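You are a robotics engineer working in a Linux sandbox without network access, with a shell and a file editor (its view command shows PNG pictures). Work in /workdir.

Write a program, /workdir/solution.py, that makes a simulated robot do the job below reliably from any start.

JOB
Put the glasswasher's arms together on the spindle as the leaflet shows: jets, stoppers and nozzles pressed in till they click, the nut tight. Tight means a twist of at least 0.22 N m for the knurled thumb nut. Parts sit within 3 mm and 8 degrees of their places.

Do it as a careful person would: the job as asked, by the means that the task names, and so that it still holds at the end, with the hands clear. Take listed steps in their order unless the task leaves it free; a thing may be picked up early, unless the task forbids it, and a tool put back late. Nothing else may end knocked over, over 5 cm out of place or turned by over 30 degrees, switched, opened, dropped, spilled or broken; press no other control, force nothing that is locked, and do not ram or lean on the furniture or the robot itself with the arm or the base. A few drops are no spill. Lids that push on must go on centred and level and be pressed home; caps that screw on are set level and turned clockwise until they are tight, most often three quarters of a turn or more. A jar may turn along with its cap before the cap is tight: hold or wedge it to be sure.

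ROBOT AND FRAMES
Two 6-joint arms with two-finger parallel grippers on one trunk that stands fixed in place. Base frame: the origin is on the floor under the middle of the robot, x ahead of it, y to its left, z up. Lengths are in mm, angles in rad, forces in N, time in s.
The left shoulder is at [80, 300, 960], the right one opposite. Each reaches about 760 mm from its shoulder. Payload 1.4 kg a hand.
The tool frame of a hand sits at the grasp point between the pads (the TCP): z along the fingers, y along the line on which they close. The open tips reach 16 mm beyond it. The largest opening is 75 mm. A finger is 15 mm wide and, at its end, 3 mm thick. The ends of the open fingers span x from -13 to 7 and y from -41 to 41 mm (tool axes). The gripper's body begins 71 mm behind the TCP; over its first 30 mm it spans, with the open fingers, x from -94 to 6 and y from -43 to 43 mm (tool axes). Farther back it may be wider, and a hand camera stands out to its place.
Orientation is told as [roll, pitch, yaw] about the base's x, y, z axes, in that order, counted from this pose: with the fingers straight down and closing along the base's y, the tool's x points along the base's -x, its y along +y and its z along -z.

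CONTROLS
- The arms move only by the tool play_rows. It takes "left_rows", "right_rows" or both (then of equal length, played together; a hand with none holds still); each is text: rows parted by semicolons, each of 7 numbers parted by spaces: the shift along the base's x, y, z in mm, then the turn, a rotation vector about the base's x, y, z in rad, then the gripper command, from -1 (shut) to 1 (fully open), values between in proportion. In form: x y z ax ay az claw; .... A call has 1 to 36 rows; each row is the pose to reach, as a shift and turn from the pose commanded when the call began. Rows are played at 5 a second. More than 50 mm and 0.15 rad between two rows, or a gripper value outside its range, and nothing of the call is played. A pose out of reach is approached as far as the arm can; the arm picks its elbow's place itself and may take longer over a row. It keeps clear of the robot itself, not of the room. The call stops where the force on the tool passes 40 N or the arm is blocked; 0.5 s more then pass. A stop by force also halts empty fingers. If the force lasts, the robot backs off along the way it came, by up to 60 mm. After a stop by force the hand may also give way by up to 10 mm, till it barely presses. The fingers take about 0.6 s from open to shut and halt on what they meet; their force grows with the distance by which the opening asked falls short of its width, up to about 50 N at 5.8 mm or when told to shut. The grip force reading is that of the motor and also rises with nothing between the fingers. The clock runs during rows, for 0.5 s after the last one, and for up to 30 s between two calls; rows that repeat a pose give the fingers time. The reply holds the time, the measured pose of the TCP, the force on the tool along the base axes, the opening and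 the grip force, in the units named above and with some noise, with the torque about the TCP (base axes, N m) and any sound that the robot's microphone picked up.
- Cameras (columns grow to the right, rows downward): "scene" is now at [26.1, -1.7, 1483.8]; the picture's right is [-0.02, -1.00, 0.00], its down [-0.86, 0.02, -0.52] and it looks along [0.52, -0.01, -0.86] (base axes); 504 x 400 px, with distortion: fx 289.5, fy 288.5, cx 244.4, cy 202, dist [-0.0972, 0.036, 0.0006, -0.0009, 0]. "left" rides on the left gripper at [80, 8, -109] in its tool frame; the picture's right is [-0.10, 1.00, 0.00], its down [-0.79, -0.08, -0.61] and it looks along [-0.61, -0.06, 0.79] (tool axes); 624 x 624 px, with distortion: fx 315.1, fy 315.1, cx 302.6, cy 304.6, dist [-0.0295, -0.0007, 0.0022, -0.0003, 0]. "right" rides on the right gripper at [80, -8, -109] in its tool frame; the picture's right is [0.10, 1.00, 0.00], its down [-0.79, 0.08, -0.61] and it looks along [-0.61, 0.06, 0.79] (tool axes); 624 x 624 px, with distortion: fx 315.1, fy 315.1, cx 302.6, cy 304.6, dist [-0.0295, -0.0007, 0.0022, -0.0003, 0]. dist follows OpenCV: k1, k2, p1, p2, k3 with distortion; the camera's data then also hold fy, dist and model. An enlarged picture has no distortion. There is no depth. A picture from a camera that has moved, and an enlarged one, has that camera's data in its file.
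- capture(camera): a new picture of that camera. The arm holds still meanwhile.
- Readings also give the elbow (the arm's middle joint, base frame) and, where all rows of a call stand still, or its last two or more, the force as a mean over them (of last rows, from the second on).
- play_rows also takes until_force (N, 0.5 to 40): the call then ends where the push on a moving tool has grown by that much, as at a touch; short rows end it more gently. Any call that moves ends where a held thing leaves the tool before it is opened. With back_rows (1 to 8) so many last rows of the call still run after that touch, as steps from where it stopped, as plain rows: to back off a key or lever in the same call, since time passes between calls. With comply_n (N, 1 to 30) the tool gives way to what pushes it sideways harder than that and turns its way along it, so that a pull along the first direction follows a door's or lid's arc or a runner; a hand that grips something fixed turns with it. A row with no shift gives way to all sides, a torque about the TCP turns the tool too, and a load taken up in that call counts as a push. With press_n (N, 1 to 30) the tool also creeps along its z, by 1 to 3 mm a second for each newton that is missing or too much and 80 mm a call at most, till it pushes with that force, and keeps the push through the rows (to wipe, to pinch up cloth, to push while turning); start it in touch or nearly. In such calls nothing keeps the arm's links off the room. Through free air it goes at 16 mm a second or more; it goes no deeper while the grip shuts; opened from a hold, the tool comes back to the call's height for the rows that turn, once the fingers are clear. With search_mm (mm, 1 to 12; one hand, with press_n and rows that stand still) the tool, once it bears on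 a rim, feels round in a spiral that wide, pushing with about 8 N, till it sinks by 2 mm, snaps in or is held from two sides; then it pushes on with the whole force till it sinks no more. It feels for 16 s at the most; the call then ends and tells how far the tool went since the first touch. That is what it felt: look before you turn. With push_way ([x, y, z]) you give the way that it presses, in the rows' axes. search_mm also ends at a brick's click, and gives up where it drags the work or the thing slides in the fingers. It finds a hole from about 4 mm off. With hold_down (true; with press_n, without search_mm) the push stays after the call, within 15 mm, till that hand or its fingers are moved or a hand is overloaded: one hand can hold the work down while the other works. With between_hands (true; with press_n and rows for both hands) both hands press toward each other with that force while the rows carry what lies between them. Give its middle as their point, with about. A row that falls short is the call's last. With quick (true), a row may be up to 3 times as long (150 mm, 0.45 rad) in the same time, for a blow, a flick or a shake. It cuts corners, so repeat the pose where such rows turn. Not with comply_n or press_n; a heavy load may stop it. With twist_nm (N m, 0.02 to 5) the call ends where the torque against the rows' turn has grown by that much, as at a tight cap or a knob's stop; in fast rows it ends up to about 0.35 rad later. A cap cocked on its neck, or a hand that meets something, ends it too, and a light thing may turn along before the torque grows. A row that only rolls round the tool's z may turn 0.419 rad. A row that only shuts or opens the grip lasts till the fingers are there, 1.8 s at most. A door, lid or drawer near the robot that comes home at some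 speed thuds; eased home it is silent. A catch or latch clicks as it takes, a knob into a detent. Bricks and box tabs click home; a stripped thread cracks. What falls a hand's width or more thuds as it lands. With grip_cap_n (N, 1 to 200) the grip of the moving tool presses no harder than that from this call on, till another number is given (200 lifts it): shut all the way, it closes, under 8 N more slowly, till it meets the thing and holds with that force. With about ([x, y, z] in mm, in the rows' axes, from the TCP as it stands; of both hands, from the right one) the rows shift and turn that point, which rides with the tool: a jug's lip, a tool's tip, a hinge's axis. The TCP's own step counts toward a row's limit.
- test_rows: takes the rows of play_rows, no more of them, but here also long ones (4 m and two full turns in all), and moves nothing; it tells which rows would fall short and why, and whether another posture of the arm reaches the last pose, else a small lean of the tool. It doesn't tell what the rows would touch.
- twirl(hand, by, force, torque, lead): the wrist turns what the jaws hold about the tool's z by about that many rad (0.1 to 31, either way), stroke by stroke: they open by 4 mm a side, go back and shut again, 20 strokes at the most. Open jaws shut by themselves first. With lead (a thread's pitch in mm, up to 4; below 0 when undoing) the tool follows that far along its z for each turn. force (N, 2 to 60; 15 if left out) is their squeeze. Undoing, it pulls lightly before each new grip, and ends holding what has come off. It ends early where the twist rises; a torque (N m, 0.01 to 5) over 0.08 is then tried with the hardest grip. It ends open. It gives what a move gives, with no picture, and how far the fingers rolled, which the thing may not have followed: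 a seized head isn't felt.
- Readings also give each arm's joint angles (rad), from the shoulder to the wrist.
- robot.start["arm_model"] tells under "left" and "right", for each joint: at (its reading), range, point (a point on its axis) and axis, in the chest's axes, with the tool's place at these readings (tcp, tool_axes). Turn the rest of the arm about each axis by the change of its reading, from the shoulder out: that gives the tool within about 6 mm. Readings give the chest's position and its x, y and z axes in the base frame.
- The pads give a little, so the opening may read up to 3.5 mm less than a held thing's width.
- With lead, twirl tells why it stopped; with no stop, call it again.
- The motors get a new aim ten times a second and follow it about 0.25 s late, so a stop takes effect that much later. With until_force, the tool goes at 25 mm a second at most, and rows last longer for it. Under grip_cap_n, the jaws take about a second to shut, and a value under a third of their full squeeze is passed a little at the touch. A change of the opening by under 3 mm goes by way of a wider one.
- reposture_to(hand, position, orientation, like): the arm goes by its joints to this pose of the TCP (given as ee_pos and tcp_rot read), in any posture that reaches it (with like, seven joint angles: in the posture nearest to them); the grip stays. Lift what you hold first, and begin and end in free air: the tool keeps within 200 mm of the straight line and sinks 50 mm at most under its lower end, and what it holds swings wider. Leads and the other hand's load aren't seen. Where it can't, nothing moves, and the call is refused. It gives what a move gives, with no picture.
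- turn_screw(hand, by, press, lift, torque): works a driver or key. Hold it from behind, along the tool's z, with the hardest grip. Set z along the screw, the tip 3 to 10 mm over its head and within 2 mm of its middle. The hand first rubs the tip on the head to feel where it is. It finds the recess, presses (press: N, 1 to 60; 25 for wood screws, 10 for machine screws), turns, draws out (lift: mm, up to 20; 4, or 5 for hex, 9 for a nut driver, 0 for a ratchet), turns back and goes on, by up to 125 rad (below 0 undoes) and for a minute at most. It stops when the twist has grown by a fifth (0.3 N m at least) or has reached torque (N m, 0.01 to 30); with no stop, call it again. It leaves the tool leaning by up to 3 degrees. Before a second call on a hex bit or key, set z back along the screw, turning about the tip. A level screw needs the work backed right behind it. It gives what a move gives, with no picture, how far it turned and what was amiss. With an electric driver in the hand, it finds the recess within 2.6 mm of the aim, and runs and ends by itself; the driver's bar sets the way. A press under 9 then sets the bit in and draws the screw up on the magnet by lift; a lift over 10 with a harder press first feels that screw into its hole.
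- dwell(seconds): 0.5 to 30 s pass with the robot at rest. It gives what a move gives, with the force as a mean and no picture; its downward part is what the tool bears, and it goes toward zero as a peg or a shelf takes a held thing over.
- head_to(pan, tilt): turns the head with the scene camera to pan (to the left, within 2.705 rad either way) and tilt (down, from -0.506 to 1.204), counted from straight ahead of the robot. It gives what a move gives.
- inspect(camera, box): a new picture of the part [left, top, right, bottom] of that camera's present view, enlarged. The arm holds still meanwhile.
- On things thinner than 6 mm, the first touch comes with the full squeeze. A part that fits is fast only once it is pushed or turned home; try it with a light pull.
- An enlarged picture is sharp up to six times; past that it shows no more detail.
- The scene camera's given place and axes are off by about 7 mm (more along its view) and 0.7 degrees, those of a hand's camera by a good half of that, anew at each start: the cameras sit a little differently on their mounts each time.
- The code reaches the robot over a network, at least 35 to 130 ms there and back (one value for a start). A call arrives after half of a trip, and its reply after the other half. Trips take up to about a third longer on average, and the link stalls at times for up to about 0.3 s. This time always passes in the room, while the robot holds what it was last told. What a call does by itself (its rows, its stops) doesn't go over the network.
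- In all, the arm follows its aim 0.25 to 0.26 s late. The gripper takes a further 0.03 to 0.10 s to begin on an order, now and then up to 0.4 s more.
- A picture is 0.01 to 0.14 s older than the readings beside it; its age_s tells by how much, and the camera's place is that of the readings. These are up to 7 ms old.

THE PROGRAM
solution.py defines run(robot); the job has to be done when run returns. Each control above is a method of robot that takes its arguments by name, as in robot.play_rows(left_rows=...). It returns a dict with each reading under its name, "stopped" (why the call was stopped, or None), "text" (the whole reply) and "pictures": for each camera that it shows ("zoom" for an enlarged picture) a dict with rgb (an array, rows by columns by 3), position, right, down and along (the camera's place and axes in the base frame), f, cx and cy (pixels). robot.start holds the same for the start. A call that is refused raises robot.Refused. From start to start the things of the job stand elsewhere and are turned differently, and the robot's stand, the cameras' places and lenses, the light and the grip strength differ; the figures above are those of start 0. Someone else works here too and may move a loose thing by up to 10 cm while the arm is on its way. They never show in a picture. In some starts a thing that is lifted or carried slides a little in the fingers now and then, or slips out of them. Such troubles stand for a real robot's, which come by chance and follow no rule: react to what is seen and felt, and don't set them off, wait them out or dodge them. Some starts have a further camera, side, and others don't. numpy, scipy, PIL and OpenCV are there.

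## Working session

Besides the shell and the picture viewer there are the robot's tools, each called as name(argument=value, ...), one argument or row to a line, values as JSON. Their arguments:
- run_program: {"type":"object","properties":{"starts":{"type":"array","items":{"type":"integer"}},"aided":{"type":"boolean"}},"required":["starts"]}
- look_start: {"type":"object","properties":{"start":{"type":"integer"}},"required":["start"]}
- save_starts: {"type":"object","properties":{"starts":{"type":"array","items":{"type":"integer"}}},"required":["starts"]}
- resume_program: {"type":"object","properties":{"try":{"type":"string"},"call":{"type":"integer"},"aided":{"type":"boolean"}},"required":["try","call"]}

Start 0 reads:
t: 0.0
left_ee_pos: [306.1, 300.6, 1025.7]
left_tcp_rot: [-0.011, -0.006, -0.005]
left_ft_force: [0.1, -0.3, -0.7]
left_torque: [0.0, 0.02, 0.02]
left_opening: 75.1
left_finger_force: 0.1
left_joint angles: [-0.007, 0.077, 0.0, 1.564, 1.496, 1.56, -0.01]
left_elbow: [98.9, 299.0, 1225.6]
right_ee_pos: [276.6, -188.6, 1029.2]
right_tcp_rot: [-0.005, -0.005, 0.01]
right_ft_force: [-0.3, -0.1, 0.3]
right_torque: [0.02, 0.04, -0.02]
right_opening: 75.1
right_finger_force: 0.0
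right_joint angles: [0.408, 0.058, 0.0, 1.571, 1.511, 1.578, 0.4]
right_elbow: [89.4, -287.6, 1225.8]
chest position: [0.1, 0.2, 960.0]
chest axes: [[1.0, -0.0002, 0.0], [0.0002, 1.0, 0.0], [0.0, 0.0, 1.0]]
head pan, tilt: [-0.024, 1.028]
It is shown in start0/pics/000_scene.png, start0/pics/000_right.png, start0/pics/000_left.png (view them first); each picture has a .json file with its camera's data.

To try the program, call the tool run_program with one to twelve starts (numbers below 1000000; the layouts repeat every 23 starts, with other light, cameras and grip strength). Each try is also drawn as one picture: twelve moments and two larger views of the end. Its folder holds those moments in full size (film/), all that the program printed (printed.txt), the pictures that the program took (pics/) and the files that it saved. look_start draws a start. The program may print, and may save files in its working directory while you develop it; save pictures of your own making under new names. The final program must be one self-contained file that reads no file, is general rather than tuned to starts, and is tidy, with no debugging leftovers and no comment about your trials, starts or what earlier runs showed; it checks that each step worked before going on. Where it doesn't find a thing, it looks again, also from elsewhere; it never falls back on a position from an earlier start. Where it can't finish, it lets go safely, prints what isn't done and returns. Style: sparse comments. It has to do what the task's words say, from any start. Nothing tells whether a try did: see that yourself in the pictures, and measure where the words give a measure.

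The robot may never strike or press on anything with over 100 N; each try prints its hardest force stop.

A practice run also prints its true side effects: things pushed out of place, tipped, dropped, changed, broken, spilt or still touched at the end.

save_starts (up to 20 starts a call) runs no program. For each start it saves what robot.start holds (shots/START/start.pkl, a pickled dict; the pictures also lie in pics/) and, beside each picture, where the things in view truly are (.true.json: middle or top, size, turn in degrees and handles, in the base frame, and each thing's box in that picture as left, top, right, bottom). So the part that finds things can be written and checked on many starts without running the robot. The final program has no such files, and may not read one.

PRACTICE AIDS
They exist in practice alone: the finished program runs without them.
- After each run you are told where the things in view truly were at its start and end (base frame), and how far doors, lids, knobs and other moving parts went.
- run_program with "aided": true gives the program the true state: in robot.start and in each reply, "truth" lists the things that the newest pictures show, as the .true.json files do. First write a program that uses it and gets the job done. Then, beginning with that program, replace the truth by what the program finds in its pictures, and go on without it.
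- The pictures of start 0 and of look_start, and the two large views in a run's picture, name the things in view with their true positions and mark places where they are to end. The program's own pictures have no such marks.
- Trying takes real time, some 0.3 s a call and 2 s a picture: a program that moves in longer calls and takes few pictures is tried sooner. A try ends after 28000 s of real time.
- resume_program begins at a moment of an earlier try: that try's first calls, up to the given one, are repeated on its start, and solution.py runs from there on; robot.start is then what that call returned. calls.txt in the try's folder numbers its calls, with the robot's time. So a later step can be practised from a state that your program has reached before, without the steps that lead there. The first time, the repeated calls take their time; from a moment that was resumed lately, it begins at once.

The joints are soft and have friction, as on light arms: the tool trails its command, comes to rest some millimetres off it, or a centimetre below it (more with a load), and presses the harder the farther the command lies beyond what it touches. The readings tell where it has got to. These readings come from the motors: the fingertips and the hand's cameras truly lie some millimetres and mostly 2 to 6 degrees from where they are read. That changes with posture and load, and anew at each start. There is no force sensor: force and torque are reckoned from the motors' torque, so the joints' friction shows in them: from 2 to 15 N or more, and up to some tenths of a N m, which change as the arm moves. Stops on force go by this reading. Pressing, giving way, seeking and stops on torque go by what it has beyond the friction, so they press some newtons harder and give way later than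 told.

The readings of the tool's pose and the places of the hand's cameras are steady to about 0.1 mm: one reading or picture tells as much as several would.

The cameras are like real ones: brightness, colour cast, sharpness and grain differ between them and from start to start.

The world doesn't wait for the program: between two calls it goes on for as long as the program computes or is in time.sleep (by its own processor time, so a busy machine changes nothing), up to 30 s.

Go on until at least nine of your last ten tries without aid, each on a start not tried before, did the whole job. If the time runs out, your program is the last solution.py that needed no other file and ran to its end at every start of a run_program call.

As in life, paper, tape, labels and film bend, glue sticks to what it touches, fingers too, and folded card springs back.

```bash
cd /workdir; ls -laR . | head -50; cat start0/pics/*.json; nproc; free -g; python3 -c "import sys; print(sys.version)"; pip list 2>/dev/null
```

```text
.:
total 16
drwxr-xr-x  4 agent agent 4096 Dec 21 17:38 .
drwxr-xr-x 22 root  root  4096 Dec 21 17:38 ..
drwxr-xr-x  2 agent agent 4096 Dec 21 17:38 pics
drwxr-xr-x  3 agent agent 4096 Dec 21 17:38 start0

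./pics:
total 8
drwxr-xr-x 2 agent agent 4096 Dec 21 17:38 .
drwxr-xr-x 4 agent agent 4096 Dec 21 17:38 ..

./start0:
total 12
drwxr-xr-x 3 agent agent 4096 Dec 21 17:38 .
drwxr-xr-x 4 agent agent 4096 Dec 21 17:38 ..
drwxr-xr-x 2 agent agent 4096 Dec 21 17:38 pics

./start0/pics:
total 1208
drwxr-xr-x 2 agent agent   4096 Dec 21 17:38 .
drwxr-xr-x 3 agent agent   4096 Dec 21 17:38 ..
-rw-r--r-- 1 agent agent    277 Jan  1  1970 000_left.json
-rw-r--r-- 1 agent agent 462136 Jan  1  1970 000_left.png
-rw-r--r-- 1 agent agent    277 Jan  1  1970 000_right.json
-rw-r--r-- 1 agent agent 464961 Jan  1  1970 000_right.png
-rw-r--r-- 1 agent agent    273 Jan  1  1970 000_scene.json
-rw-r--r-- 1 agent agent 283206 Jan  1  1970 000_scene.png
{"position": [225.2, 308.7, 1134.7], "right": [0.103, 0.9946, -0.0103], "down": [0.7827, -0.0747, 0.6179], "along": [0.6138, -0.0717, -0.7862], "f": 315.1, "cx": 302.6, "cy": 304.6, "fy": 315.1, "dist": [-0.0295, -0.0007, 0.0022, -0.0003, 0], "model": "radial", "age_s": 0.023}{"position": [195.1, -197.0, 1138.6], "right": [-0.1065, 0.9943, -0.0058], "down": [0.7828, 0.0873, 0.6162], "along": [0.6132, 0.061, -0.7876], "f": 315.1, "cx": 302.6, "cy": 304.6, "fy": 315.1, "dist": [-0.0295, -0.0007, 0.0022, -0.0003, 0], "model": "radial", "age_s": 0.027}{"position": [26.1, -1.7, 1483.8], "right": [-0.0247, -0.9997, 0.0], "down": [-0.8561, 0.0211, -0.5164], "along": [0.5163, -0.0127, -0.8563], "f": 289.5, "cx": 244.4, "cy": 202.0, "fy": 288.5, "dist": [-0.0972, 0.036, 0.0006, -0.0009, 0], "model": "radial", "age_s": 0.036}2
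               total        used        free      shared  buff/cache   available
Mem:               3           0           3           0           0           3
Swap:              0           0           0
3.13.15 (main, Aug  5 2026, 12:25:43) [GCC 15.3.0]
```

View /workdir/start0/pics/000_scene.png

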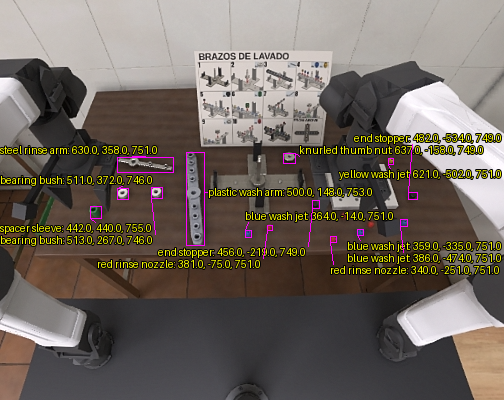

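View /workdir/start0/pics/000_right.png

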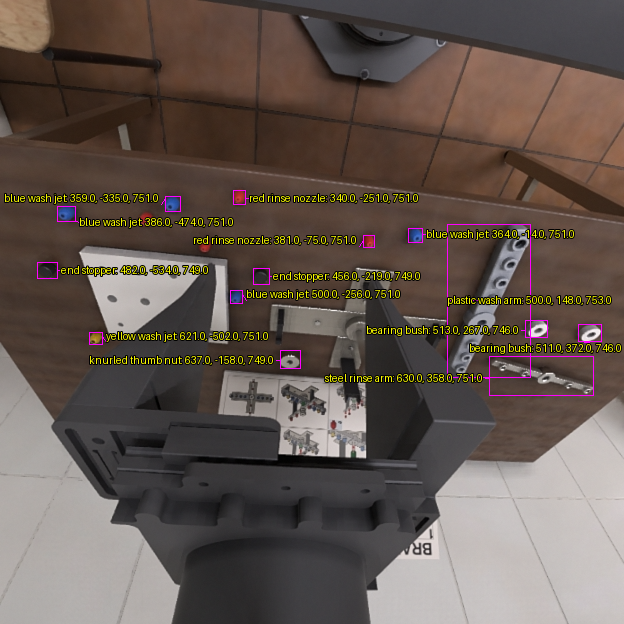

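View /workdir/start0/pics/000_left.png

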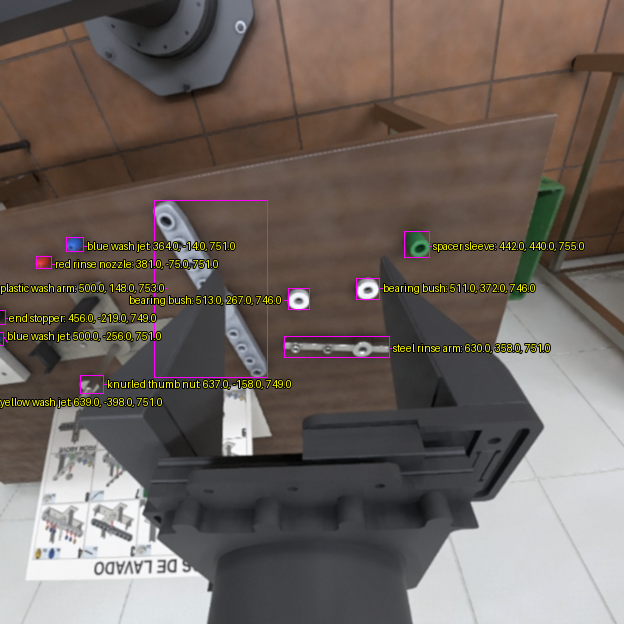

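save_starts(
  starts=[0,1,2,3,4,5,6,7,8,9,10,11,12,13,14,15,16,17,18,19],
)

```text
shots/0: start.pkl, pics/000_scene.true.json, pics/000_right.true.json, pics/000_left.true.json
shots/1: start.pkl, pics/000_scene.true.json, pics/000_right.true.json, pics/000_left.true.json, pics/000_side.true.json
shots/2: start.pkl, pics/000_scene.true.json, pics/000_right.true.json, pics/000_left.true.json
shots/3: start.pkl, pics/000_scene.true.json, pics/000_right.true.json, pics/000_left.true.json
shots/4: start.pkl, pics/000_scene.true.json, pics/000_right.true.json, pics/000_left.true.json
shots/5: start.pkl, pics/000_scene.true.json, pics/000_right.true.json, pics/000_left.true.json
shots/6: start.pkl, pics/000_scene.true.json, pics/000_right.true.json, pics/000_left.true.json, pics/000_side.true.json
shots/7: start.pkl, pics/000_scene.true.json, pics/000_right.true.json, pics/000_left.true.json
shots/8: start.pkl, pics/000_scene.true.json, pics/000_right.true.json, pics/000_left.true.json, pics/000_side.true.json
shots/9: start.pkl, pics/000_scene.true.json, pics/000_right.true.json, pics/000_left.true.json, pics/000_side.true.json
shots/10: start.pkl, pics/000_scene.true.json, pics/000_right.true.json, pics/000_left.true.json, pics/000_side.true.json
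shots/11: start.pkl, pics/000_scene.true.json, pics/000_right.true.json, pics/000_left.true.json, pics/000_side.true.json
shots/12: start.pkl, pics/000_scene.true.json, pics/000_right.true.json, pics/000_left.true.json
shots/13: start.pkl, pics/000_scene.true.json, pics/000_right.true.json, pics/000_left.true.json
shots/14: start.pkl, pics/000_scene.true.json, pics/000_right.true.json, pics/000_left.true.json
shots/15: start.pkl, pics/000_scene.true.json, pics/000_right.true.json, pics/000_left.true.json
shots/16: start.pkl, pics/000_scene.true.json, pics/000_right.true.json, pics/000_left.true.json
shots/17: start.pkl, pics/000_scene.true.json, pics/000_right.true.json, pics/000_left.true.json
shots/18: start.pkl, pics/000_scene.true.json, pics/000_right.true.json, pics/000_left.true.json
shots/19: start.pkl, pics/000_scene.true.json, pics/000_right.true.json, pics/000_left.true.json
```

look_start(
  start=1,
)

```text
t: 0.0
left_ee_pos: [278.4, 443.8, 1026.6]
left_tcp_rot: [0.009, -0.001, 0.011]
left_ft_force: [-0.2, 0.4, 0.7]
left_torque: [0.01, -0.03, 0.02]
left_opening: 75.1
left_finger_force: 0.0
left_joint angles: [-0.499, 0.113, 0.0, 1.52, 1.503, 1.58, -0.489]
left_elbow: [102.9, 324.6, 1221.3]
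right_ee_pos: [247.1, -478.7, 1027.5]
right_tcp_rot: [-0.012, 0.003, -0.009]
right_ft_force: [0.5, -1.1, -0.1]
right_torque: [0.01, 0.02, -0.01]
right_opening: 75.2
right_finger_force: 0.0
right_joint angles: [-0.653, 0.087, 0.0, 1.545, 1.504, 1.583, -0.644]
right_elbow: [95.6, -325.5, 1221.5]
chest position: [0.0, -0.1, 960.0]
chest axes: [[1.0, -0.0002, 0.0], [0.0002, 1.0, 0.0], [0.0, 0.0, 1.0]]
head pan, tilt: [-0.037, 0.831]
pictures: runs/002_start1/pics/000_scene.png, runs/002_start1/pics/000_right.png, runs/002_start1/pics/000_left.png, runs/002_start1/pics/000_side.png
```

View /workdir/runs/002_start1/pics/000_scene.png

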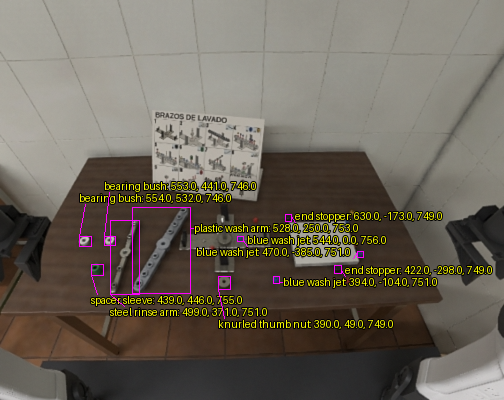

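View /workdir/runs/002_start1/pics/000_side.png

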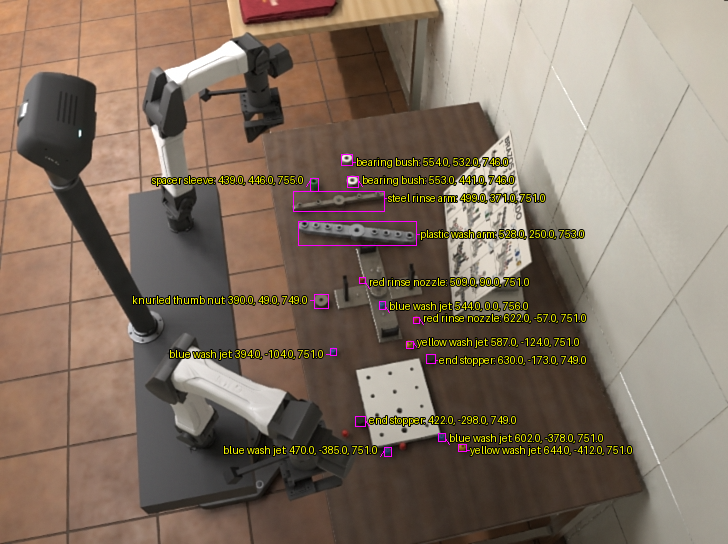

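```bash
cd /workdir; cat > solution.py <<'EOF'
import numpy as np, json
def run(robot):
    print(json.dumps(robot.start.get("truth"), indent=0)[:20000])
    print([a for a in dir(robot) if not a.startswith('_')])
    r = robot.inspect(camera="scene", box=[190,45,340,155])
    print(r["text"]); print({k:v for k,v in r["pictures"]["zoom"].items() if k!='rgb'}, r["pictures"]["zoom"]["rgb"].shape)
    for b in ([192,50,266,100],[262,50,336,100],[192,88,266,150],[262,88,336,150],[205,135,315,225],[310,150,420,245],[80,140,210,250]):
        r = robot.inspect(camera="scene", box=b)
        print(r["t"], r["pictures"]["zoom"]["rgb"].shape)
EOF
```

```text
(no output)
```

run_program(
  starts=[0],
  aided=true,
)

```text
start 0: the program crashed; ended at 0 s after 2 calls; force stops 0; side effects: none; picture: runs/003_start0/film.png
truly, at the start (base frame, mm): plastic wash arm middle [500.0, 148.0, 753.0], turned 8.0 degrees; spacer sleeve middle [442.0, 440.0, 755.0], turned -74.0 degrees; steel rinse arm middle [630.0, 358.0, 751.0], turned 77.0 degrees; bearing bush middle [511.0, 372.0, 746.0], turned -94.0 degrees; bearing bush middle [513.0, 267.0, 746.0], turned 79.0 degrees; knurled thumb nut middle [637.0, -158.0, 749.0], turned -1.0 degrees; yellow wash jet middle [621.0, -502.0, 751.0], turned -176.0 degrees; blue wash jet middle [364.0, -14.0, 751.0], turned -28.0 degrees; blue wash jet middle [359.0, -335.0, 751.0], turned 13.0 degrees; blue wash jet middle [500.0, -256.0, 751.0], turned -88.0 degrees; blue wash jet middle [386.0, -474.0, 751.0], turned 69.0 degrees; yellow wash jet middle [639.0, -398.0, 751.0], turned -26.0 degrees; end stopper middle [456.0, -219.0, 749.0], turned 151.0 degrees; end stopper middle [482.0, -534.0, 749.0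], turned 93.0 degrees; red rinse nozzle middle [381.0, -75.0, 751.0], turned -131.0 degrees; red rinse nozzle middle [340.0, -251.0, 751.0], turned -149.0 degrees
truly, at the end (base frame, mm): plastic wash arm middle [500.0, 148.0, 753.0], turned 8.0 degrees; spacer sleeve middle [442.0, 440.0, 755.0], turned -74.0 degrees; steel rinse arm middle [630.0, 358.0, 751.0], turned 77.0 degrees; bearing bush middle [511.0, 372.0, 746.0], turned -94.0 degrees; bearing bush middle [513.0, 267.0, 746.0], turned 79.0 degrees; knurled thumb nut middle [637.0, -158.0, 749.0], turned -1.0 degrees; yellow wash jet middle [621.0, -502.0, 751.0], turned -176.0 degrees; blue wash jet middle [364.0, -14.0, 751.0], turned -28.0 degrees; blue wash jet middle [359.0, -335.0, 751.0], turned 13.0 degrees; blue wash jet middle [500.0, -256.0, 751.0], turned -88.0 degrees; blue wash jet middle [386.0, -474.0, 751.0], turned 69.0 degrees; yellow wash jet middle [639.0, -398.0, 751.0], turned -26.0 degrees; end stopper middle [456.0, -219.0, 749.0], turned 151.0 degrees; end stopper middle [482.0, -534.0, 749.0], turned 93.0 degrees; red rinse nozzle middle [381.0, -75.0, 751.0], turned -131.0 degrees; red rinse nozzle middle [340.0, -251.0, 751.0], turned -149.0 degrees
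 bush",
"centre": [
513.0,
267.0,
746.0
],
"size": [
32.0,
32.0,
12.0
],
"yaw": 79.0,
"tilt": 0,
"foot_top_z": [
740.0,
752.0
]
},
{
"name": "knurled thumb nut",
"centre": [
637.0,
-158.0,
749.0
],
"size": [
35.0,
35.0,
19.0
],
"yaw": -1.0,
"tilt": 0,
"foot_top_z": [
740.0,
759.0
]
},
{
"name": "yellow wash jet",
"centre": [
621.0,
-502.0,
751.0
],
"size": [
16.0,
16.0,
22.0
],
"yaw": -176.0,
"tilt": 0,
"foot_top_z": [
740.0,
761.0
]
},
{
"name": "blue wash jet",
"centre": [
364.0,
-14.0,
751.0
],
"size": [
16.0,
16.0,
22.0
],
"yaw": -28.0,
"tilt": 0,
"foot_top_z": [
740.0,
761.0
]
},
{
"name": "blue wash jet",
"centre": [
359.0,
-335.0,
751.0
],
"size": [
16.0,
16.0,
22.0
],
"yaw": 13.0,
"tilt": 0,
"foot_top_z": [
740.0,
761.0
]
},
{
"name": "blue wash jet",
"centre": [
500.0,
-256.0,
751.0
],
"size": [
16.0,
16.0,
22.0
],
"yaw": -88.0,
"tilt": 0,
"foot_top_z": [
740.0,
761.0
]
},
{
"name": "blue wash jet",
"centre": [
386.0,
-474.0,
751.0
],
"size": [
16.0,
16.0,
22.0
],
"yaw": 69.0,
"tilt": 0,
"foot_top_z": [
740.0,
761.0
]
},
{
"name": "yellow wash jet",
"centre": [
639.0,
-398.0,
751.0
],
"size": [
16.0,
16.0,
22.0
],
"yaw": -26.0,
"tilt": 0,
"foot_top_z": [
740.0,
761.0
]
},
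{
"name": "end stopper",
"centre": [
456.0,
-219.0,
749.0
],
"size": [
21.0,
21.0,
19.0
],
"yaw": 151.0,
"tilt": 0,
"foot_top_z": [
740.0,
759.0
]
},
{
"name": "end stopper",
"centre": [
482.0,
-534.0,
749.0
],
"size": [
21.0,
21.0,
19.0
],
"yaw": 93.0,
"tilt": 0,
"foot_top_z": [
740.0,
759.0
]
},
{
"name": "red rinse nozzle",
"centre": [
381.0,
-75.0,
751.0
],
"size": [
14.0,
14.0,
22.0
],
"yaw": -131.0,
"tilt": 0,
"foot_top_z": [
740.0,
761.0
]
},
{
"name": "red rinse nozzle",
"centre": [
340.0,
-251.0,
751.0
],
"size": [
14.0,
14.0,
22.0
],
"yaw": -149.0,
"tilt": 0,
"foot_top_z": [
740.0,
761.0
]
}
]
['Refused', 'start']
3.25 times; it has an f, cx and cy of its own
{'position': array([  26.1,   -1.7, 1483.8]), 'right': array([-0.0245, -0.9997,  0.    ]), 'down': array([-0.8561,  0.0209, -0.5164]), 'along': array([ 0.5163, -0.0126, -0.8563]), 'f': 939.5, 'cx': 181.5, 'cy': 540.0, 'age_s': 0.056} (396, 504, 3)
Traceback (most recent call last):
  File "solution.py", line 9, in run
    print(r["t"], r["pictures"]["zoom"]["rgb"].shape)
          ~^^^^^
KeyError: 't'
```

```bash
cd /workdir; cat > solution.py <<'EOF'
import numpy as np, json
def run(robot):
    r = robot.inspect(camera="scene", box=[190,45,340,155])
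    print(r["text"], list(r.keys()))
    for b in ([192,50,266,100],[262,50,336,100],[192,88,266,150],[262,88,336,150],[205,135,315,225],[310,150,420,245],[80,140,210,250]):
        r = robot.inspect(camera="scene", box=b)
        print(r["text"], r["pictures"]["zoom"]["rgb"].shape)
EOF
```

```text
(no output)
```

run_program(
  starts=[0],
)

```text
start 0: the program ran to its end; ended at 1 s after 8 calls; force stops 0; side effects: none; picture: runs/004_start0/film.png
truly, at the start (base frame, mm): plastic wash arm middle [500.0, 148.0, 753.0], turned 8.0 degrees; spacer sleeve middle [442.0, 440.0, 755.0], turned -74.0 degrees; steel rinse arm middle [630.0, 358.0, 751.0], turned 77.0 degrees; bearing bush middle [511.0, 372.0, 746.0], turned -94.0 degrees; bearing bush middle [513.0, 267.0, 746.0], turned 79.0 degrees; knurled thumb nut middle [637.0, -158.0, 749.0], turned -1.0 degrees; yellow wash jet middle [621.0, -502.0, 751.0], turned -176.0 degrees; blue wash jet middle [364.0, -14.0, 751.0], turned -28.0 degrees; blue wash jet middle [359.0, -335.0, 751.0], turned 13.0 degrees; blue wash jet middle [500.0, -256.0, 751.0], turned -88.0 degrees; blue wash jet middle [386.0, -474.0, 751.0], turned 69.0 degrees; yellow wash jet middle [639.0, -398.0, 751.0], turned -26.0 degrees; end stopper middle [456.0, -219.0, 749.0], turned 151.0 degrees; end stopper middle [482.0, -534.0, 749.0], turned 93.0 degrees; red rinse nozzle middle [381.0, -75.0, 751.0], turned -131.0 degrees; red rinse nozzle middle [340.0, -251.0, 751.0], turned -149.0 degrees
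truly, at the end (base frame, mm): plastic wash arm middle [500.0, 148.0, 753.0], turned 8.0 degrees; spacer sleeve middle [442.0, 440.0, 755.0], turned -74.0 degrees; steel rinse arm middle [630.0, 358.0, 751.0], turned 77.0 degrees; bearing bush middle [511.0, 372.0, 746.0], turned -94.0 degrees; bearing bush middle [513.0, 267.0, 746.0], turned 79.0 degrees; knurled thumb nut middle [637.0, -158.0, 749.0], turned -1.0 degrees; yellow wash jet middle [621.0, -502.0, 751.0], turned -176.0 degrees; blue wash jet middle [364.0, -14.0, 751.0], turned -28.0 degrees; blue wash jet middle [359.0, -335.0, 751.0], turned 13.0 degrees; blue wash jet middle [500.0, -256.0, 751.0], turned -88.0 degrees; blue wash jet middle [386.0, -474.0, 751.0], turned 69.0 degrees; yellow wash jet middle [639.0, -398.0, 751.0], turned -26.0 degrees; end stopper middle [456.0, -219.0, 749.0], turned 151.0 degrees; end stopper middle [482.0, -534.0, 749.0], turned 93.0 degrees; red rinse nozzle middle [381.0, -75.0, 751.0], turned -131.0 degrees; red rinse nozzle middle [340.0, -251.0, 751.0], turned -149.0 degrees
3.25 times; it has an f, cx and cy of its own ['stopped', 'text', '3.25 times; it has an f, cx and cy of its own', 'pictures']
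6.62 times; it has an f, cx and cy of its own (396, 504, 3)
6.53 times; it has an f, cx and cy of its own (396, 504, 3)
6.17 times; it has an f, cx and cy of its own (396, 504, 3)
6.09 times; it has an f, cx and cy of its own (396, 504, 3)
4.33 times; it has an f, cx and cy of its own (396, 504, 3)
4.00 times; it has an f, cx and cy of its own (396, 504, 3)
3.47 times; it has an f, cx and cy of its own (396, 504, 3)
```

```bash
cd /workdir; ls -R runs/004_start0; cat runs/004_start0/calls.txt; python3 -c "
from PIL import Image
import glob
fs=sorted(glob.glob('runs/004_start0/pics/*zoom*.png'))
print(fs)
ims=[Image.open(f) for f in fs]
W=Image.new('RGB',(1008,792))
for i,im in enumerate(ims[1:5]): W.paste(im,((i%2)*504,(i//2)*396))
W=W.resize((1512,1188),Image.LANCZOS)
W.save('/tmp/a.png')
W=Image.new('RGB',(1008,792))
for i,im in enumerate([ims[0]]+ims[5:]): W.paste(im,((i%2)*504,(i//2)*396))
W=W.resize((1512,1188),Image.LANCZOS)
W.save('/tmp/b.png')
"
```

```text
runs/004_start0:
calls.txt
film
film.png
pics
printed.txt
solution.py

runs/004_start0/film:
00_0s.png
01_0s.png
02_0s.png
03_0s.png
04_0s.png
05_0s.png
06_1s.png
07_1s.png
08_1s.png
09_1s.png
10_1s.png
11_1s.png

runs/004_start0/pics:
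000_left.json
000_left.png
000_right.json
000_right.png
000_scene.json
000_scene.png
001_zoom.json
001_zoom.png
002_zoom.json
002_zoom.png
003_zoom.json
003_zoom.png
004_zoom.json
004_zoom.png
005_zoom.json
005_zoom.png
006_zoom.json
006_zoom.png
007_zoom.json
007_zoom.png
008_zoom.json
008_zoom.png
1 0.1 s inspect
2 0.2 s inspect
3 0.3 s inspect
4 0.4 s inspect
5 0.5 s inspect
6 0.6 s inspect
7 0.6 s inspect
8 0.7 s inspect
['runs/004_start0/pics/001_zoom.png', 'runs/004_start0/pics/002_zoom.png', 'runs/004_start0/pics/003_zoom.png', 'runs/004_start0/pics/004_zoom.png', 'runs/004_start0/pics/005_zoom.png', 'runs/004_start0/pics/006_zoom.png', 'runs/004_start0/pics/007_zoom.png', 'runs/004_start0/pics/008_zoom.png']
```

View /tmp/a.png

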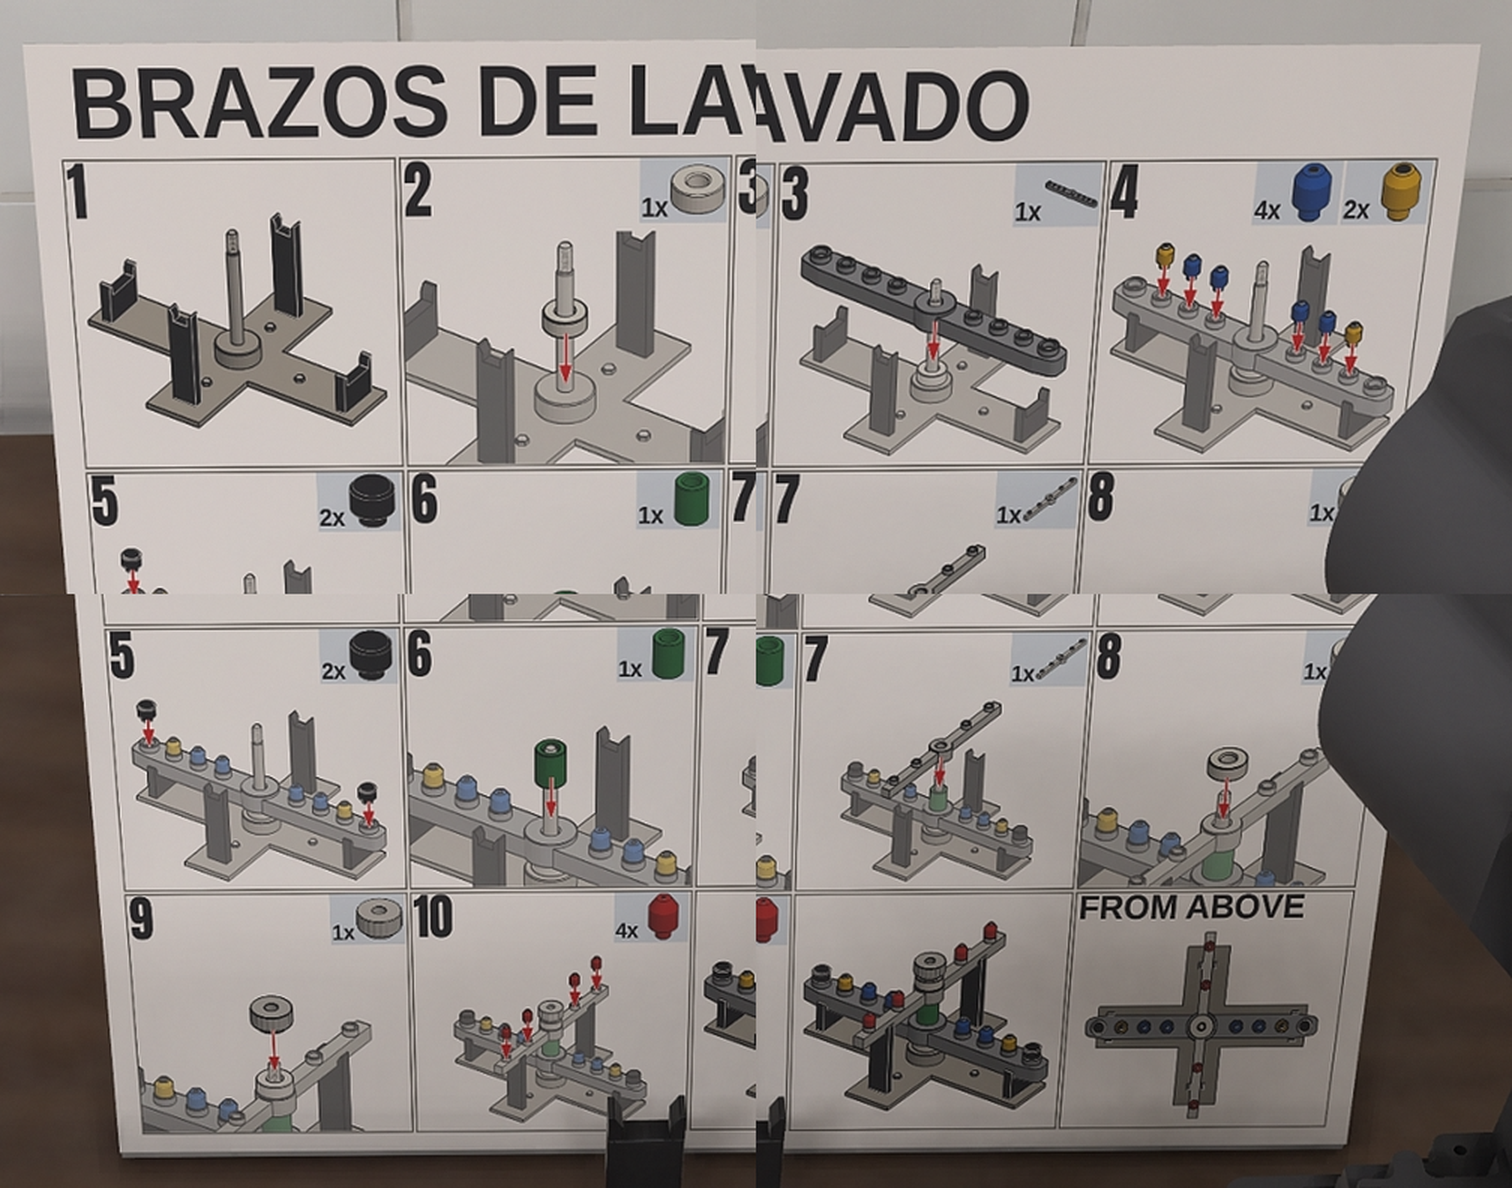

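View /tmp/b.png

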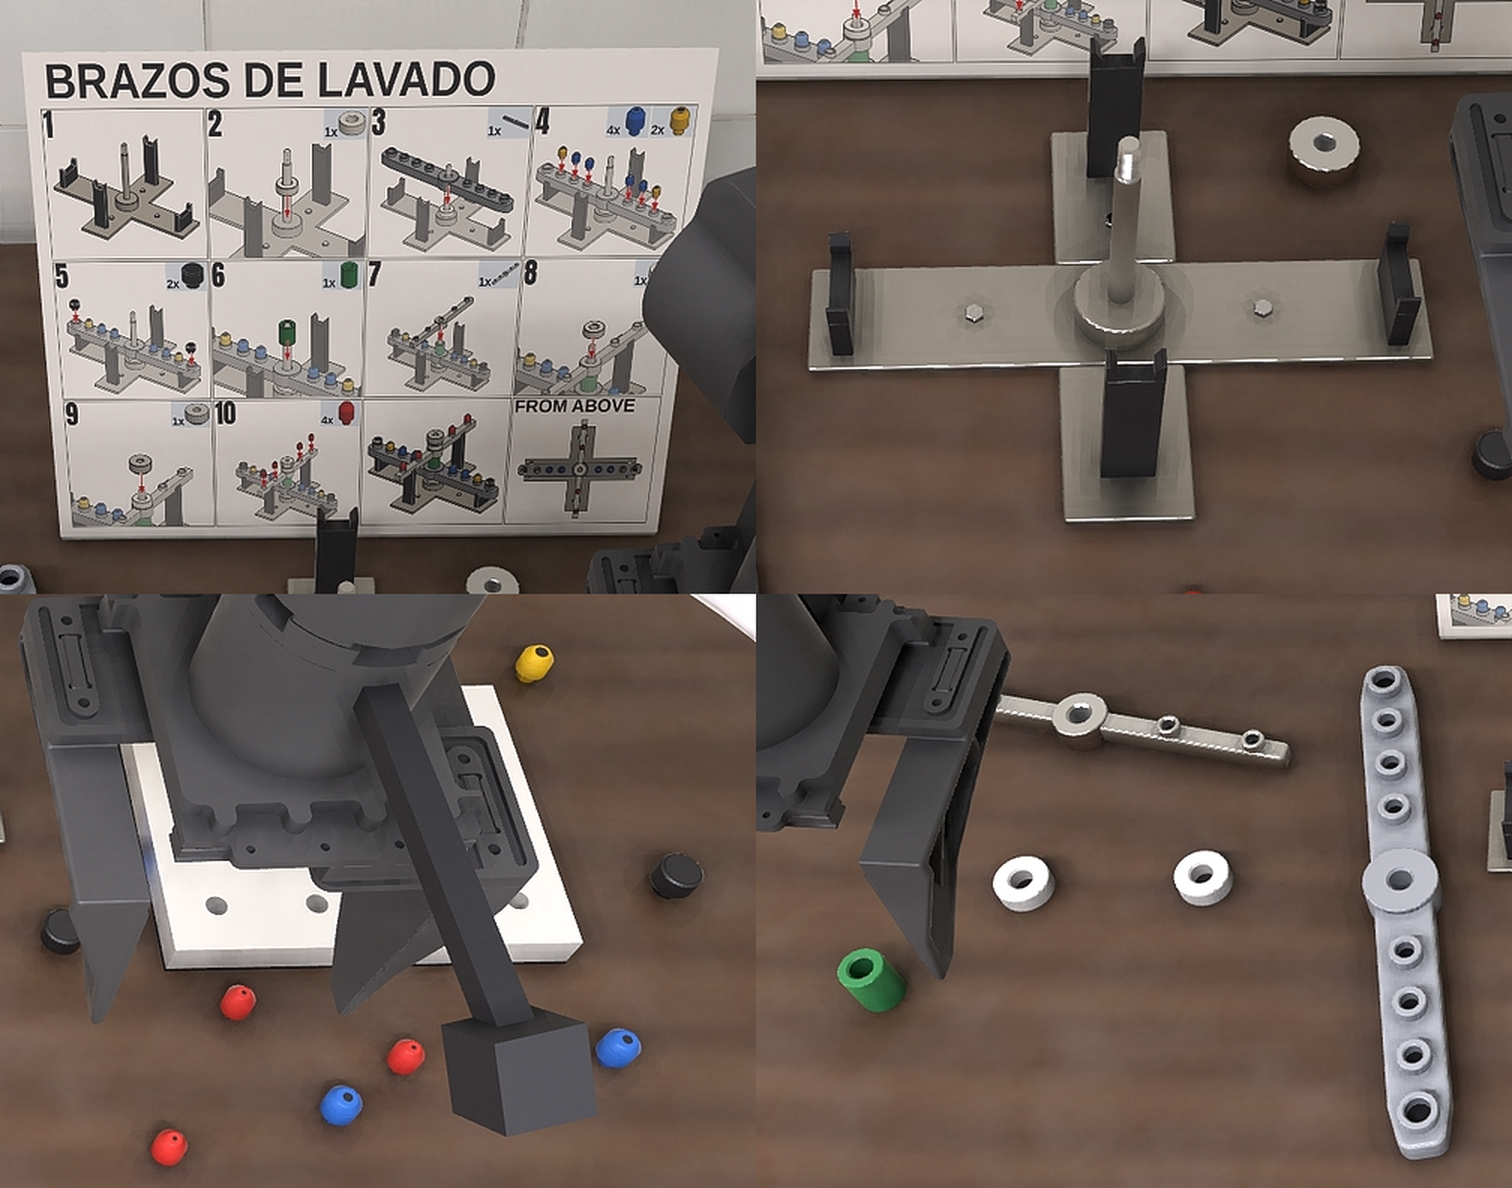

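View /workdir/runs/004_start0/film.png

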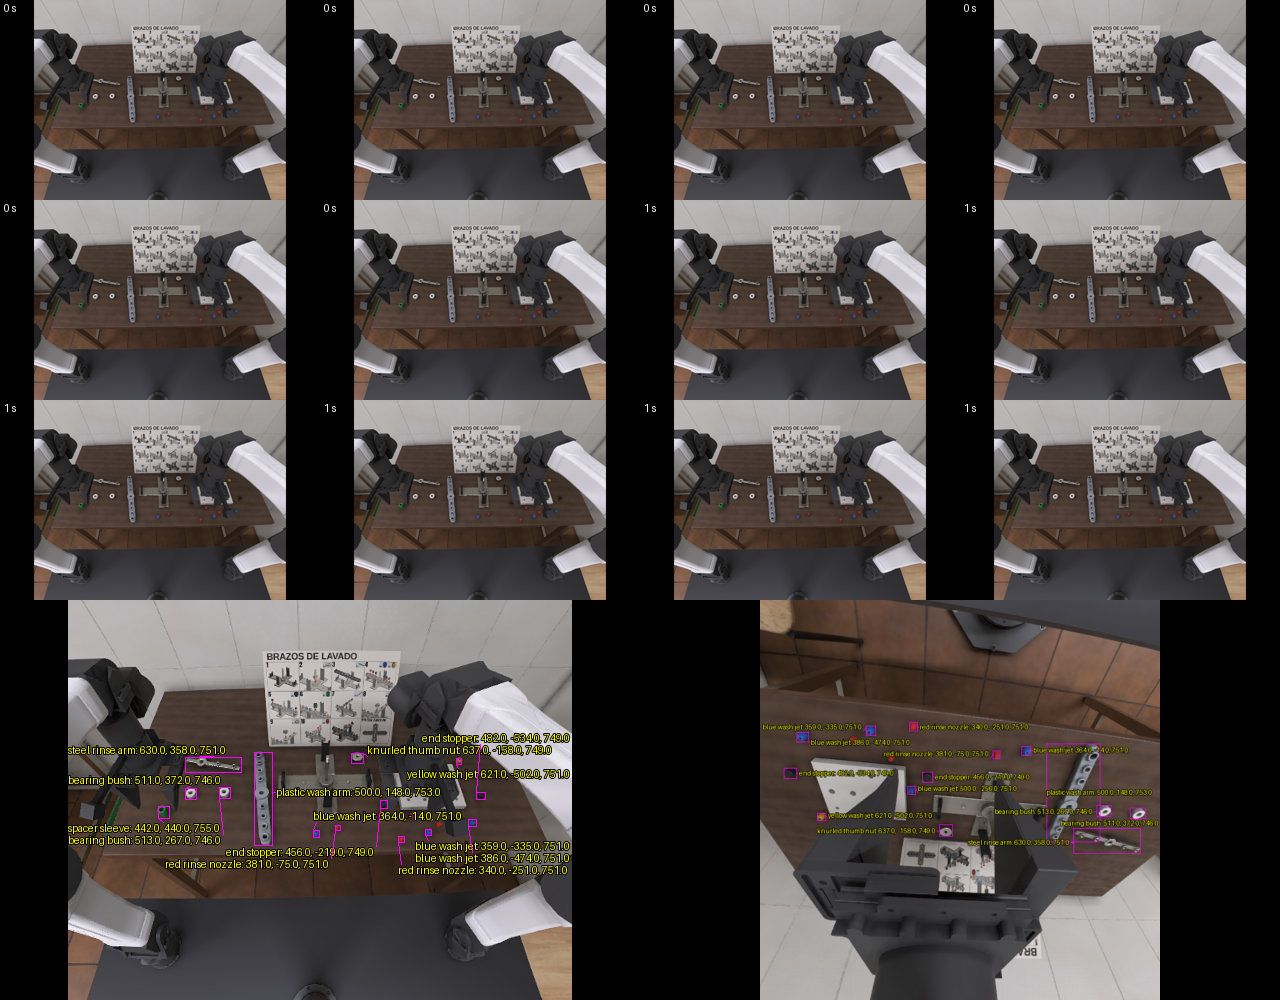

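```bash
cd /workdir; python3 -c "
from PIL import Image, ImageDraw
import pickle
for part in range(2):
    W=Image.new('RGB',(504*4,400*3))
    for i in range(10):
        s=part*10+i
        d=pickle.load(open(f'shots/{s}/start.pkl','rb'))
        im=Image.fromarray(d['pictures']['scene']['rgb'])
        ImageDraw.Draw(im).text((5,5),str(s),fill=(255,0,0))
        W.paste(im,((i%4)*504,(i//4)*400))
    W.save(f'/tmp/s{part}.png')
"
python3 - <<'EOF'
import json,pickle,glob
for s in range(20):
    d=pickle.load(open(f'/workdir/shots/{s}/start.pkl','rb'))
    th={}
    for f in glob.glob(f'/workdir/shots/{s}/pics/*.true.json'):
        for t in json.load(open(f))['things']:
            th[(t['name'],tuple(t['centre']))]=t
    print('---',s,d['left_ee_pos'],d['right_ee_pos'],d['head pan, tilt'],d['pictures']['scene']['position'],d['pictures']['scene']['f'],d['pictures']['left']['f'],d['pictures']['left']['rgb'].shape,d['chest position'])
    print('; '.join(f"{k[0].split()[0][:3]+k[0].split()[-1][:3]} {[int(x) for x in k[1]]}"+(f" y{t['yaw']}" if 'arm' in k[0] else '')+(f" T{t['tilt']}" if t['tilt'] else '') for k,t in sorted(th.items())))
EOF
```

```text
--- 0 [306.1, 300.6, 1025.7] [276.6, -188.6, 1029.2] [-0.024, 1.028] [  26.1   -1.7 1483.8] 289.5 315.1 (624, 624, 3) [0.1, 0.2, 960.0]
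beabus [511, 372, 746]; beabus [513, 267, 746]; blujet [359, -335, 751]; blujet [364, -14, 751]; blujet [386, -474, 751]; blujet [500, -256, 751]; endsto [456, -219, 749]; endsto [482, -534, 749]; knunut [637, -158, 749]; plaarm [500, 148, 753] y8.0; rednoz [340, -251, 751]; rednoz [381, -75, 751]; spasle [442, 440, 755]; stearm [630, 358, 751] y77.0; yeljet [621, -502, 751]; yeljet [639, -398, 751]
--- 1 [278.4, 443.8, 1026.6] [247.1, -478.7, 1027.5] [-0.037, 0.831] [  38.6   -3.1 1499.4] 268.1 315.1 (624, 624, 3) [0.0, -0.1, 960.0]
beabus [553, 441, 746]; beabus [554, 532, 746]; blujet [394, -104, 751]; blujet [470, -385, 751]; blujet [544, 0, 756]; blujet [602, -378, 751]; endsto [422, -298, 749]; endsto [630, -173, 749]; knunut [390, 49, 749]; plaarm [528, 250, 753] y-20.0; rednoz [509, 90, 751]; rednoz [622, -57, 751]; spasle [439, 446, 755]; stearm [499, 371, 751] y-1.0; yeljet [587, -124, 751]; yeljet [644, -412, 751]
--- 2 [306.2, 297.3, 1025.0] [294.8, -153.6, 1028.8] [0.014, 1.009] [2.7400e+01 1.0000e+00 1.4852e+03] 232.4 315.1 (624, 624, 3) [0.0, 0.2, 959.9]
beabus [347, 111, 746]; beabus [433, 368, 746]; blujet [320, -184, 751]; blujet [374, -303, 751]; blujet [474, -45, 756]; blujet [535, -221, 751]; endsto [615, -209, 749]; endsto [638, -507, 749]; knunut [396, 35, 749]; plaarm [521, 443, 753] y0.0; rednoz [345, -86, 751]; rednoz [493, 35, 751]; spasle [682, 84, 755]; stearm [507, 206, 751] y-44.0; yeljet [415, -395, 751]; yeljet [596, 27, 751]
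--- 3 [292.4, 162.7, 1029.5] [266.2, -458.7, 1024.9] [-0.073, 0.976] [  29.5   -5.5 1487.7] 227.5 315.1 (624, 624, 3) [0.1, -0.2, 959.8]
beabus [494, 176, 746]; beabus [608, 417, 746]; blujet [405, -11, 751]; blujet [578, -450, 751]; blujet [587, -84, 756]; blujet [669, -376, 751]; endsto [464, -234, 749]; endsto [509, -475, 749]; knunut [427, 133, 749]; plaarm [555, 251, 753] y1.0; rednoz [439, -437, 751]; rednoz [486, -42, 751]; spasle [414, 367, 755]; stearm [587, 337, 751] y6.0; yeljet [375, -77, 751]; yeljet [421, -307, 751]
--- 4 [306.8, 301.4, 1024.4] [278.9, -181.2, 1029.2] [-0.058, 1.0] [  27.9   -4.3 1485.9] 212.2 315.1 (624, 624, 3) [-0.0, -0.1, 959.9]
beabus [363, 86, 746]; beabus [537, 417, 746]; blujet [348, -229, 751]; blujet [476, -528, 751]; blujet [529, -169, 756]; endsto [516, -502, 749]; endsto [612, -509, 749]; knunut [384, -280, 749]; plaarm [557, 188, 753] y-2.0; rednoz [362, -193, 751]; rednoz [413, -65, 751]; rednoz [673, -406, 751]; spasle [350, -22, 755]; stearm [708, 376, 751] y-107.0; yeljet [462, -197, 751]; yeljet [633, -241, 751]
--- 5 [306.5, 304.0, 1024.8] [218.7, -506.3, 1027.4] [-0.141, 1.052] [  23.6   -9.9 1482.1] 286.7 315.1 (624, 624, 3) [-0.0, -0.0, 960.0]
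beabus [377, 229, 746]; beabus [412, 289, 746]; blujet [369, -144, 751]; blujet [479, -241, 753] T90; blujet [541, -672, 751]; blujet [603, -576, 751]; endsto [431, -279, 749]; endsto [553, -282, 749]; knunut [644, -308, 749]; plaarm [589, 39, 753] y-166.0; rednoz [420, -675, 751]; rednoz [599, -441, 751]; spasle [642, 196, 755]; stearm [441, 142, 751] y179.0; yeljet [282, -316, 751]; yeljet [600, -525, 751]
--- 6 [305.8, 300.3, 1025.0] [255.7, -469.0, 1026.6] [-0.134, 0.826] [  38.1  -11.4 1499.8] 219.4 315.1 (624, 624, 3) [-0.0, 0.1, 960.0]
beabus [368, 421, 746]; beabus [455, 323, 746]; blujet [375, -377, 751]; blujet [416, -426, 751]; blujet [442, -505, 751]; blujet [469, -67, 756]; endsto [335, -170, 749]; endsto [454, -184, 749]; knunut [419, 76, 749]; plaarm [599, 205, 753] y6.0; rednoz [368, -442, 751]; rednoz [529, -91, 756]; spasle [591, 341, 755]; stearm [627, 284, 751] y3.0; yeljet [484, -122, 751]; yeljet [501, -508, 751]
--- 7 [253.7, 103.0, 1029.0] [296.7, -159.4, 1031.1] [-0.012, 0.967] [ 3.0300e+01 -9.0000e-01  1.4883e+03] 221.2 315.1 (624, 624, 3) [-0.1, 0.1, 960.1]
beabus [373, 92, 746]; beabus [741, 385, 746]; blujet [345, -140, 751]; blujet [421, -19, 751]; blujet [595, -167, 751]; blujet [650, -345, 751]; endsto [423, -448, 749]; endsto [549, -162, 749]; knunut [443, -75, 749]; plaarm [525, 235, 753] y0.0; rednoz [376, -216, 751]; rednoz [458, -122, 751]; spasle [411, 160, 755]; stearm [482, 312, 751] y175.0; yeljet [526, -464, 751]; yeljet [603, -303, 751]
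--- 8 [306.4, 300.5, 1024.2] [253.7, -471.5, 1026.3] [0.063, 0.939] [  32.1    4.9 1490.6] 268.4 315.1 (624, 624, 3) [0.0, -0.2, 960.0]
beabus [482, 455, 746]; beabus [537, 359, 746]; blujet [365, -95, 751]; blujet [419, -110, 751]; blujet [547, -422, 751]; blujet [619, -136, 751]; endsto [408, -54, 749]; endsto [651, -333, 749]; knunut [462, -26, 749]; plaarm [539, 242, 753] y13.0; rednoz [364, -26, 751]; rednoz [394, -283, 751]; spasle [421, 377, 755]; stearm [670, 464, 751] y-123.0; yeljet [403, -151, 751]; yeljet [600, -198, 751]
--- 9 [306.0, 300.2, 1025.1] [297.2, -258.5, 1029.2] [-0.194, 1.012] [  25.8  -14.2 1485. ] 268.3 315.1 (624, 624, 3) [0.0, 0.0, 959.9]
beabus [371, -15, 746]; beabus [468, -61, 746]; blujet [451, -195, 751]; blujet [494, -619, 751]; blujet [644, -518, 751]; blujet [650, -157, 756]; endsto [378, -393, 749]; endsto [387, -466, 749] T180; knunut [378, -107, 749]; plaarm [562, 79, 753] y5.0; rednoz [392, -522, 751]; rednoz [542, -227, 756]; spasle [479, 161, 755]; stearm [493, 263, 751] y159.0; yeljet [418, -559, 751]; yeljet [547, -267, 756]
--- 10 [306.2, 299.9, 1029.5] [297.3, -157.9, 1031.1] [0.016, 1.002] [2.8000e+01 1.1000e+00 1.4858e+03] 239.4 315.1 (624, 624, 3) [0.1, 0.0, 959.9]
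beabus [450, 443, 746]; beabus [639, 116, 746]; blujet [459, -69, 751]; blujet [477, -197, 751]; blujet [591, -435, 751]; blujet [599, -206, 751]; endsto [395, -410, 749]; endsto [405, -468, 749]; knunut [365, 10, 749]; plaarm [513, 252, 753] y-2.0; rednoz [493, 59, 751]; rednoz [535, 33, 756]; spasle [396, 413, 755]; stearm [498, 327, 751] y2.0; yeljet [363, -134, 751]; yeljet [662, -327, 751]
--- 11 [305.3, 296.8, 1026.1] [314.7, -237.7, 1029.1] [-0.035, 1.033] [  25.8   -2.6 1483.5] 277.1 315.1 (624, 624, 3) [-0.2, -0.3, 959.9]
beabus [378, 18, 746]; beabus [442, 467, 746]; blujet [404, -466, 751]; blujet [486, 67, 751]; blujet [617, -366, 751]; blujet [652, -298, 751]; endsto [427, -146, 749]; endsto [605, -487, 749]; knunut [411, -85, 749]; plaarm [550, 238, 753] y-175.0; rednoz [339, -232, 751]; rednoz [572, -86, 756]; spasle [375, 141, 755]; stearm [545, 352, 751] y15.0; yeljet [396, -297, 751]; yeljet [434, -265, 763] T6
--- 12 [306.5, 301.8, 1026.2] [280.1, -178.2, 1029.6] [0.003, 1.016] [2.7000e+01 2.0000e-01 1.4848e+03] 261.3 315.1 (624, 624, 3) [0.0, -0.1, 960.1]
beabus [537, 414, 746]; beabus [607, 103, 746]; blujet [340, 1, 751]; blujet [364, -370, 751]; blujet [374, 36, 751]; blujet [459, -443, 751]; endsto [330, -208, 749]; endsto [627, -234, 749]; knunut [629, -148, 749]; plaarm [552, 214, 753] y172.0; rednoz [408, -381, 751]; rednoz [495, -157, 751]; rednoz [674, -270, 751]; spasle [475, 453, 755]; stearm [558, 308, 751] y-1.0; yeljet [625, -54, 751]Traceback (most recent call last):
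  File "<stdin>", line 8, in <module>
KeyError: 'head pan, tilt'
```

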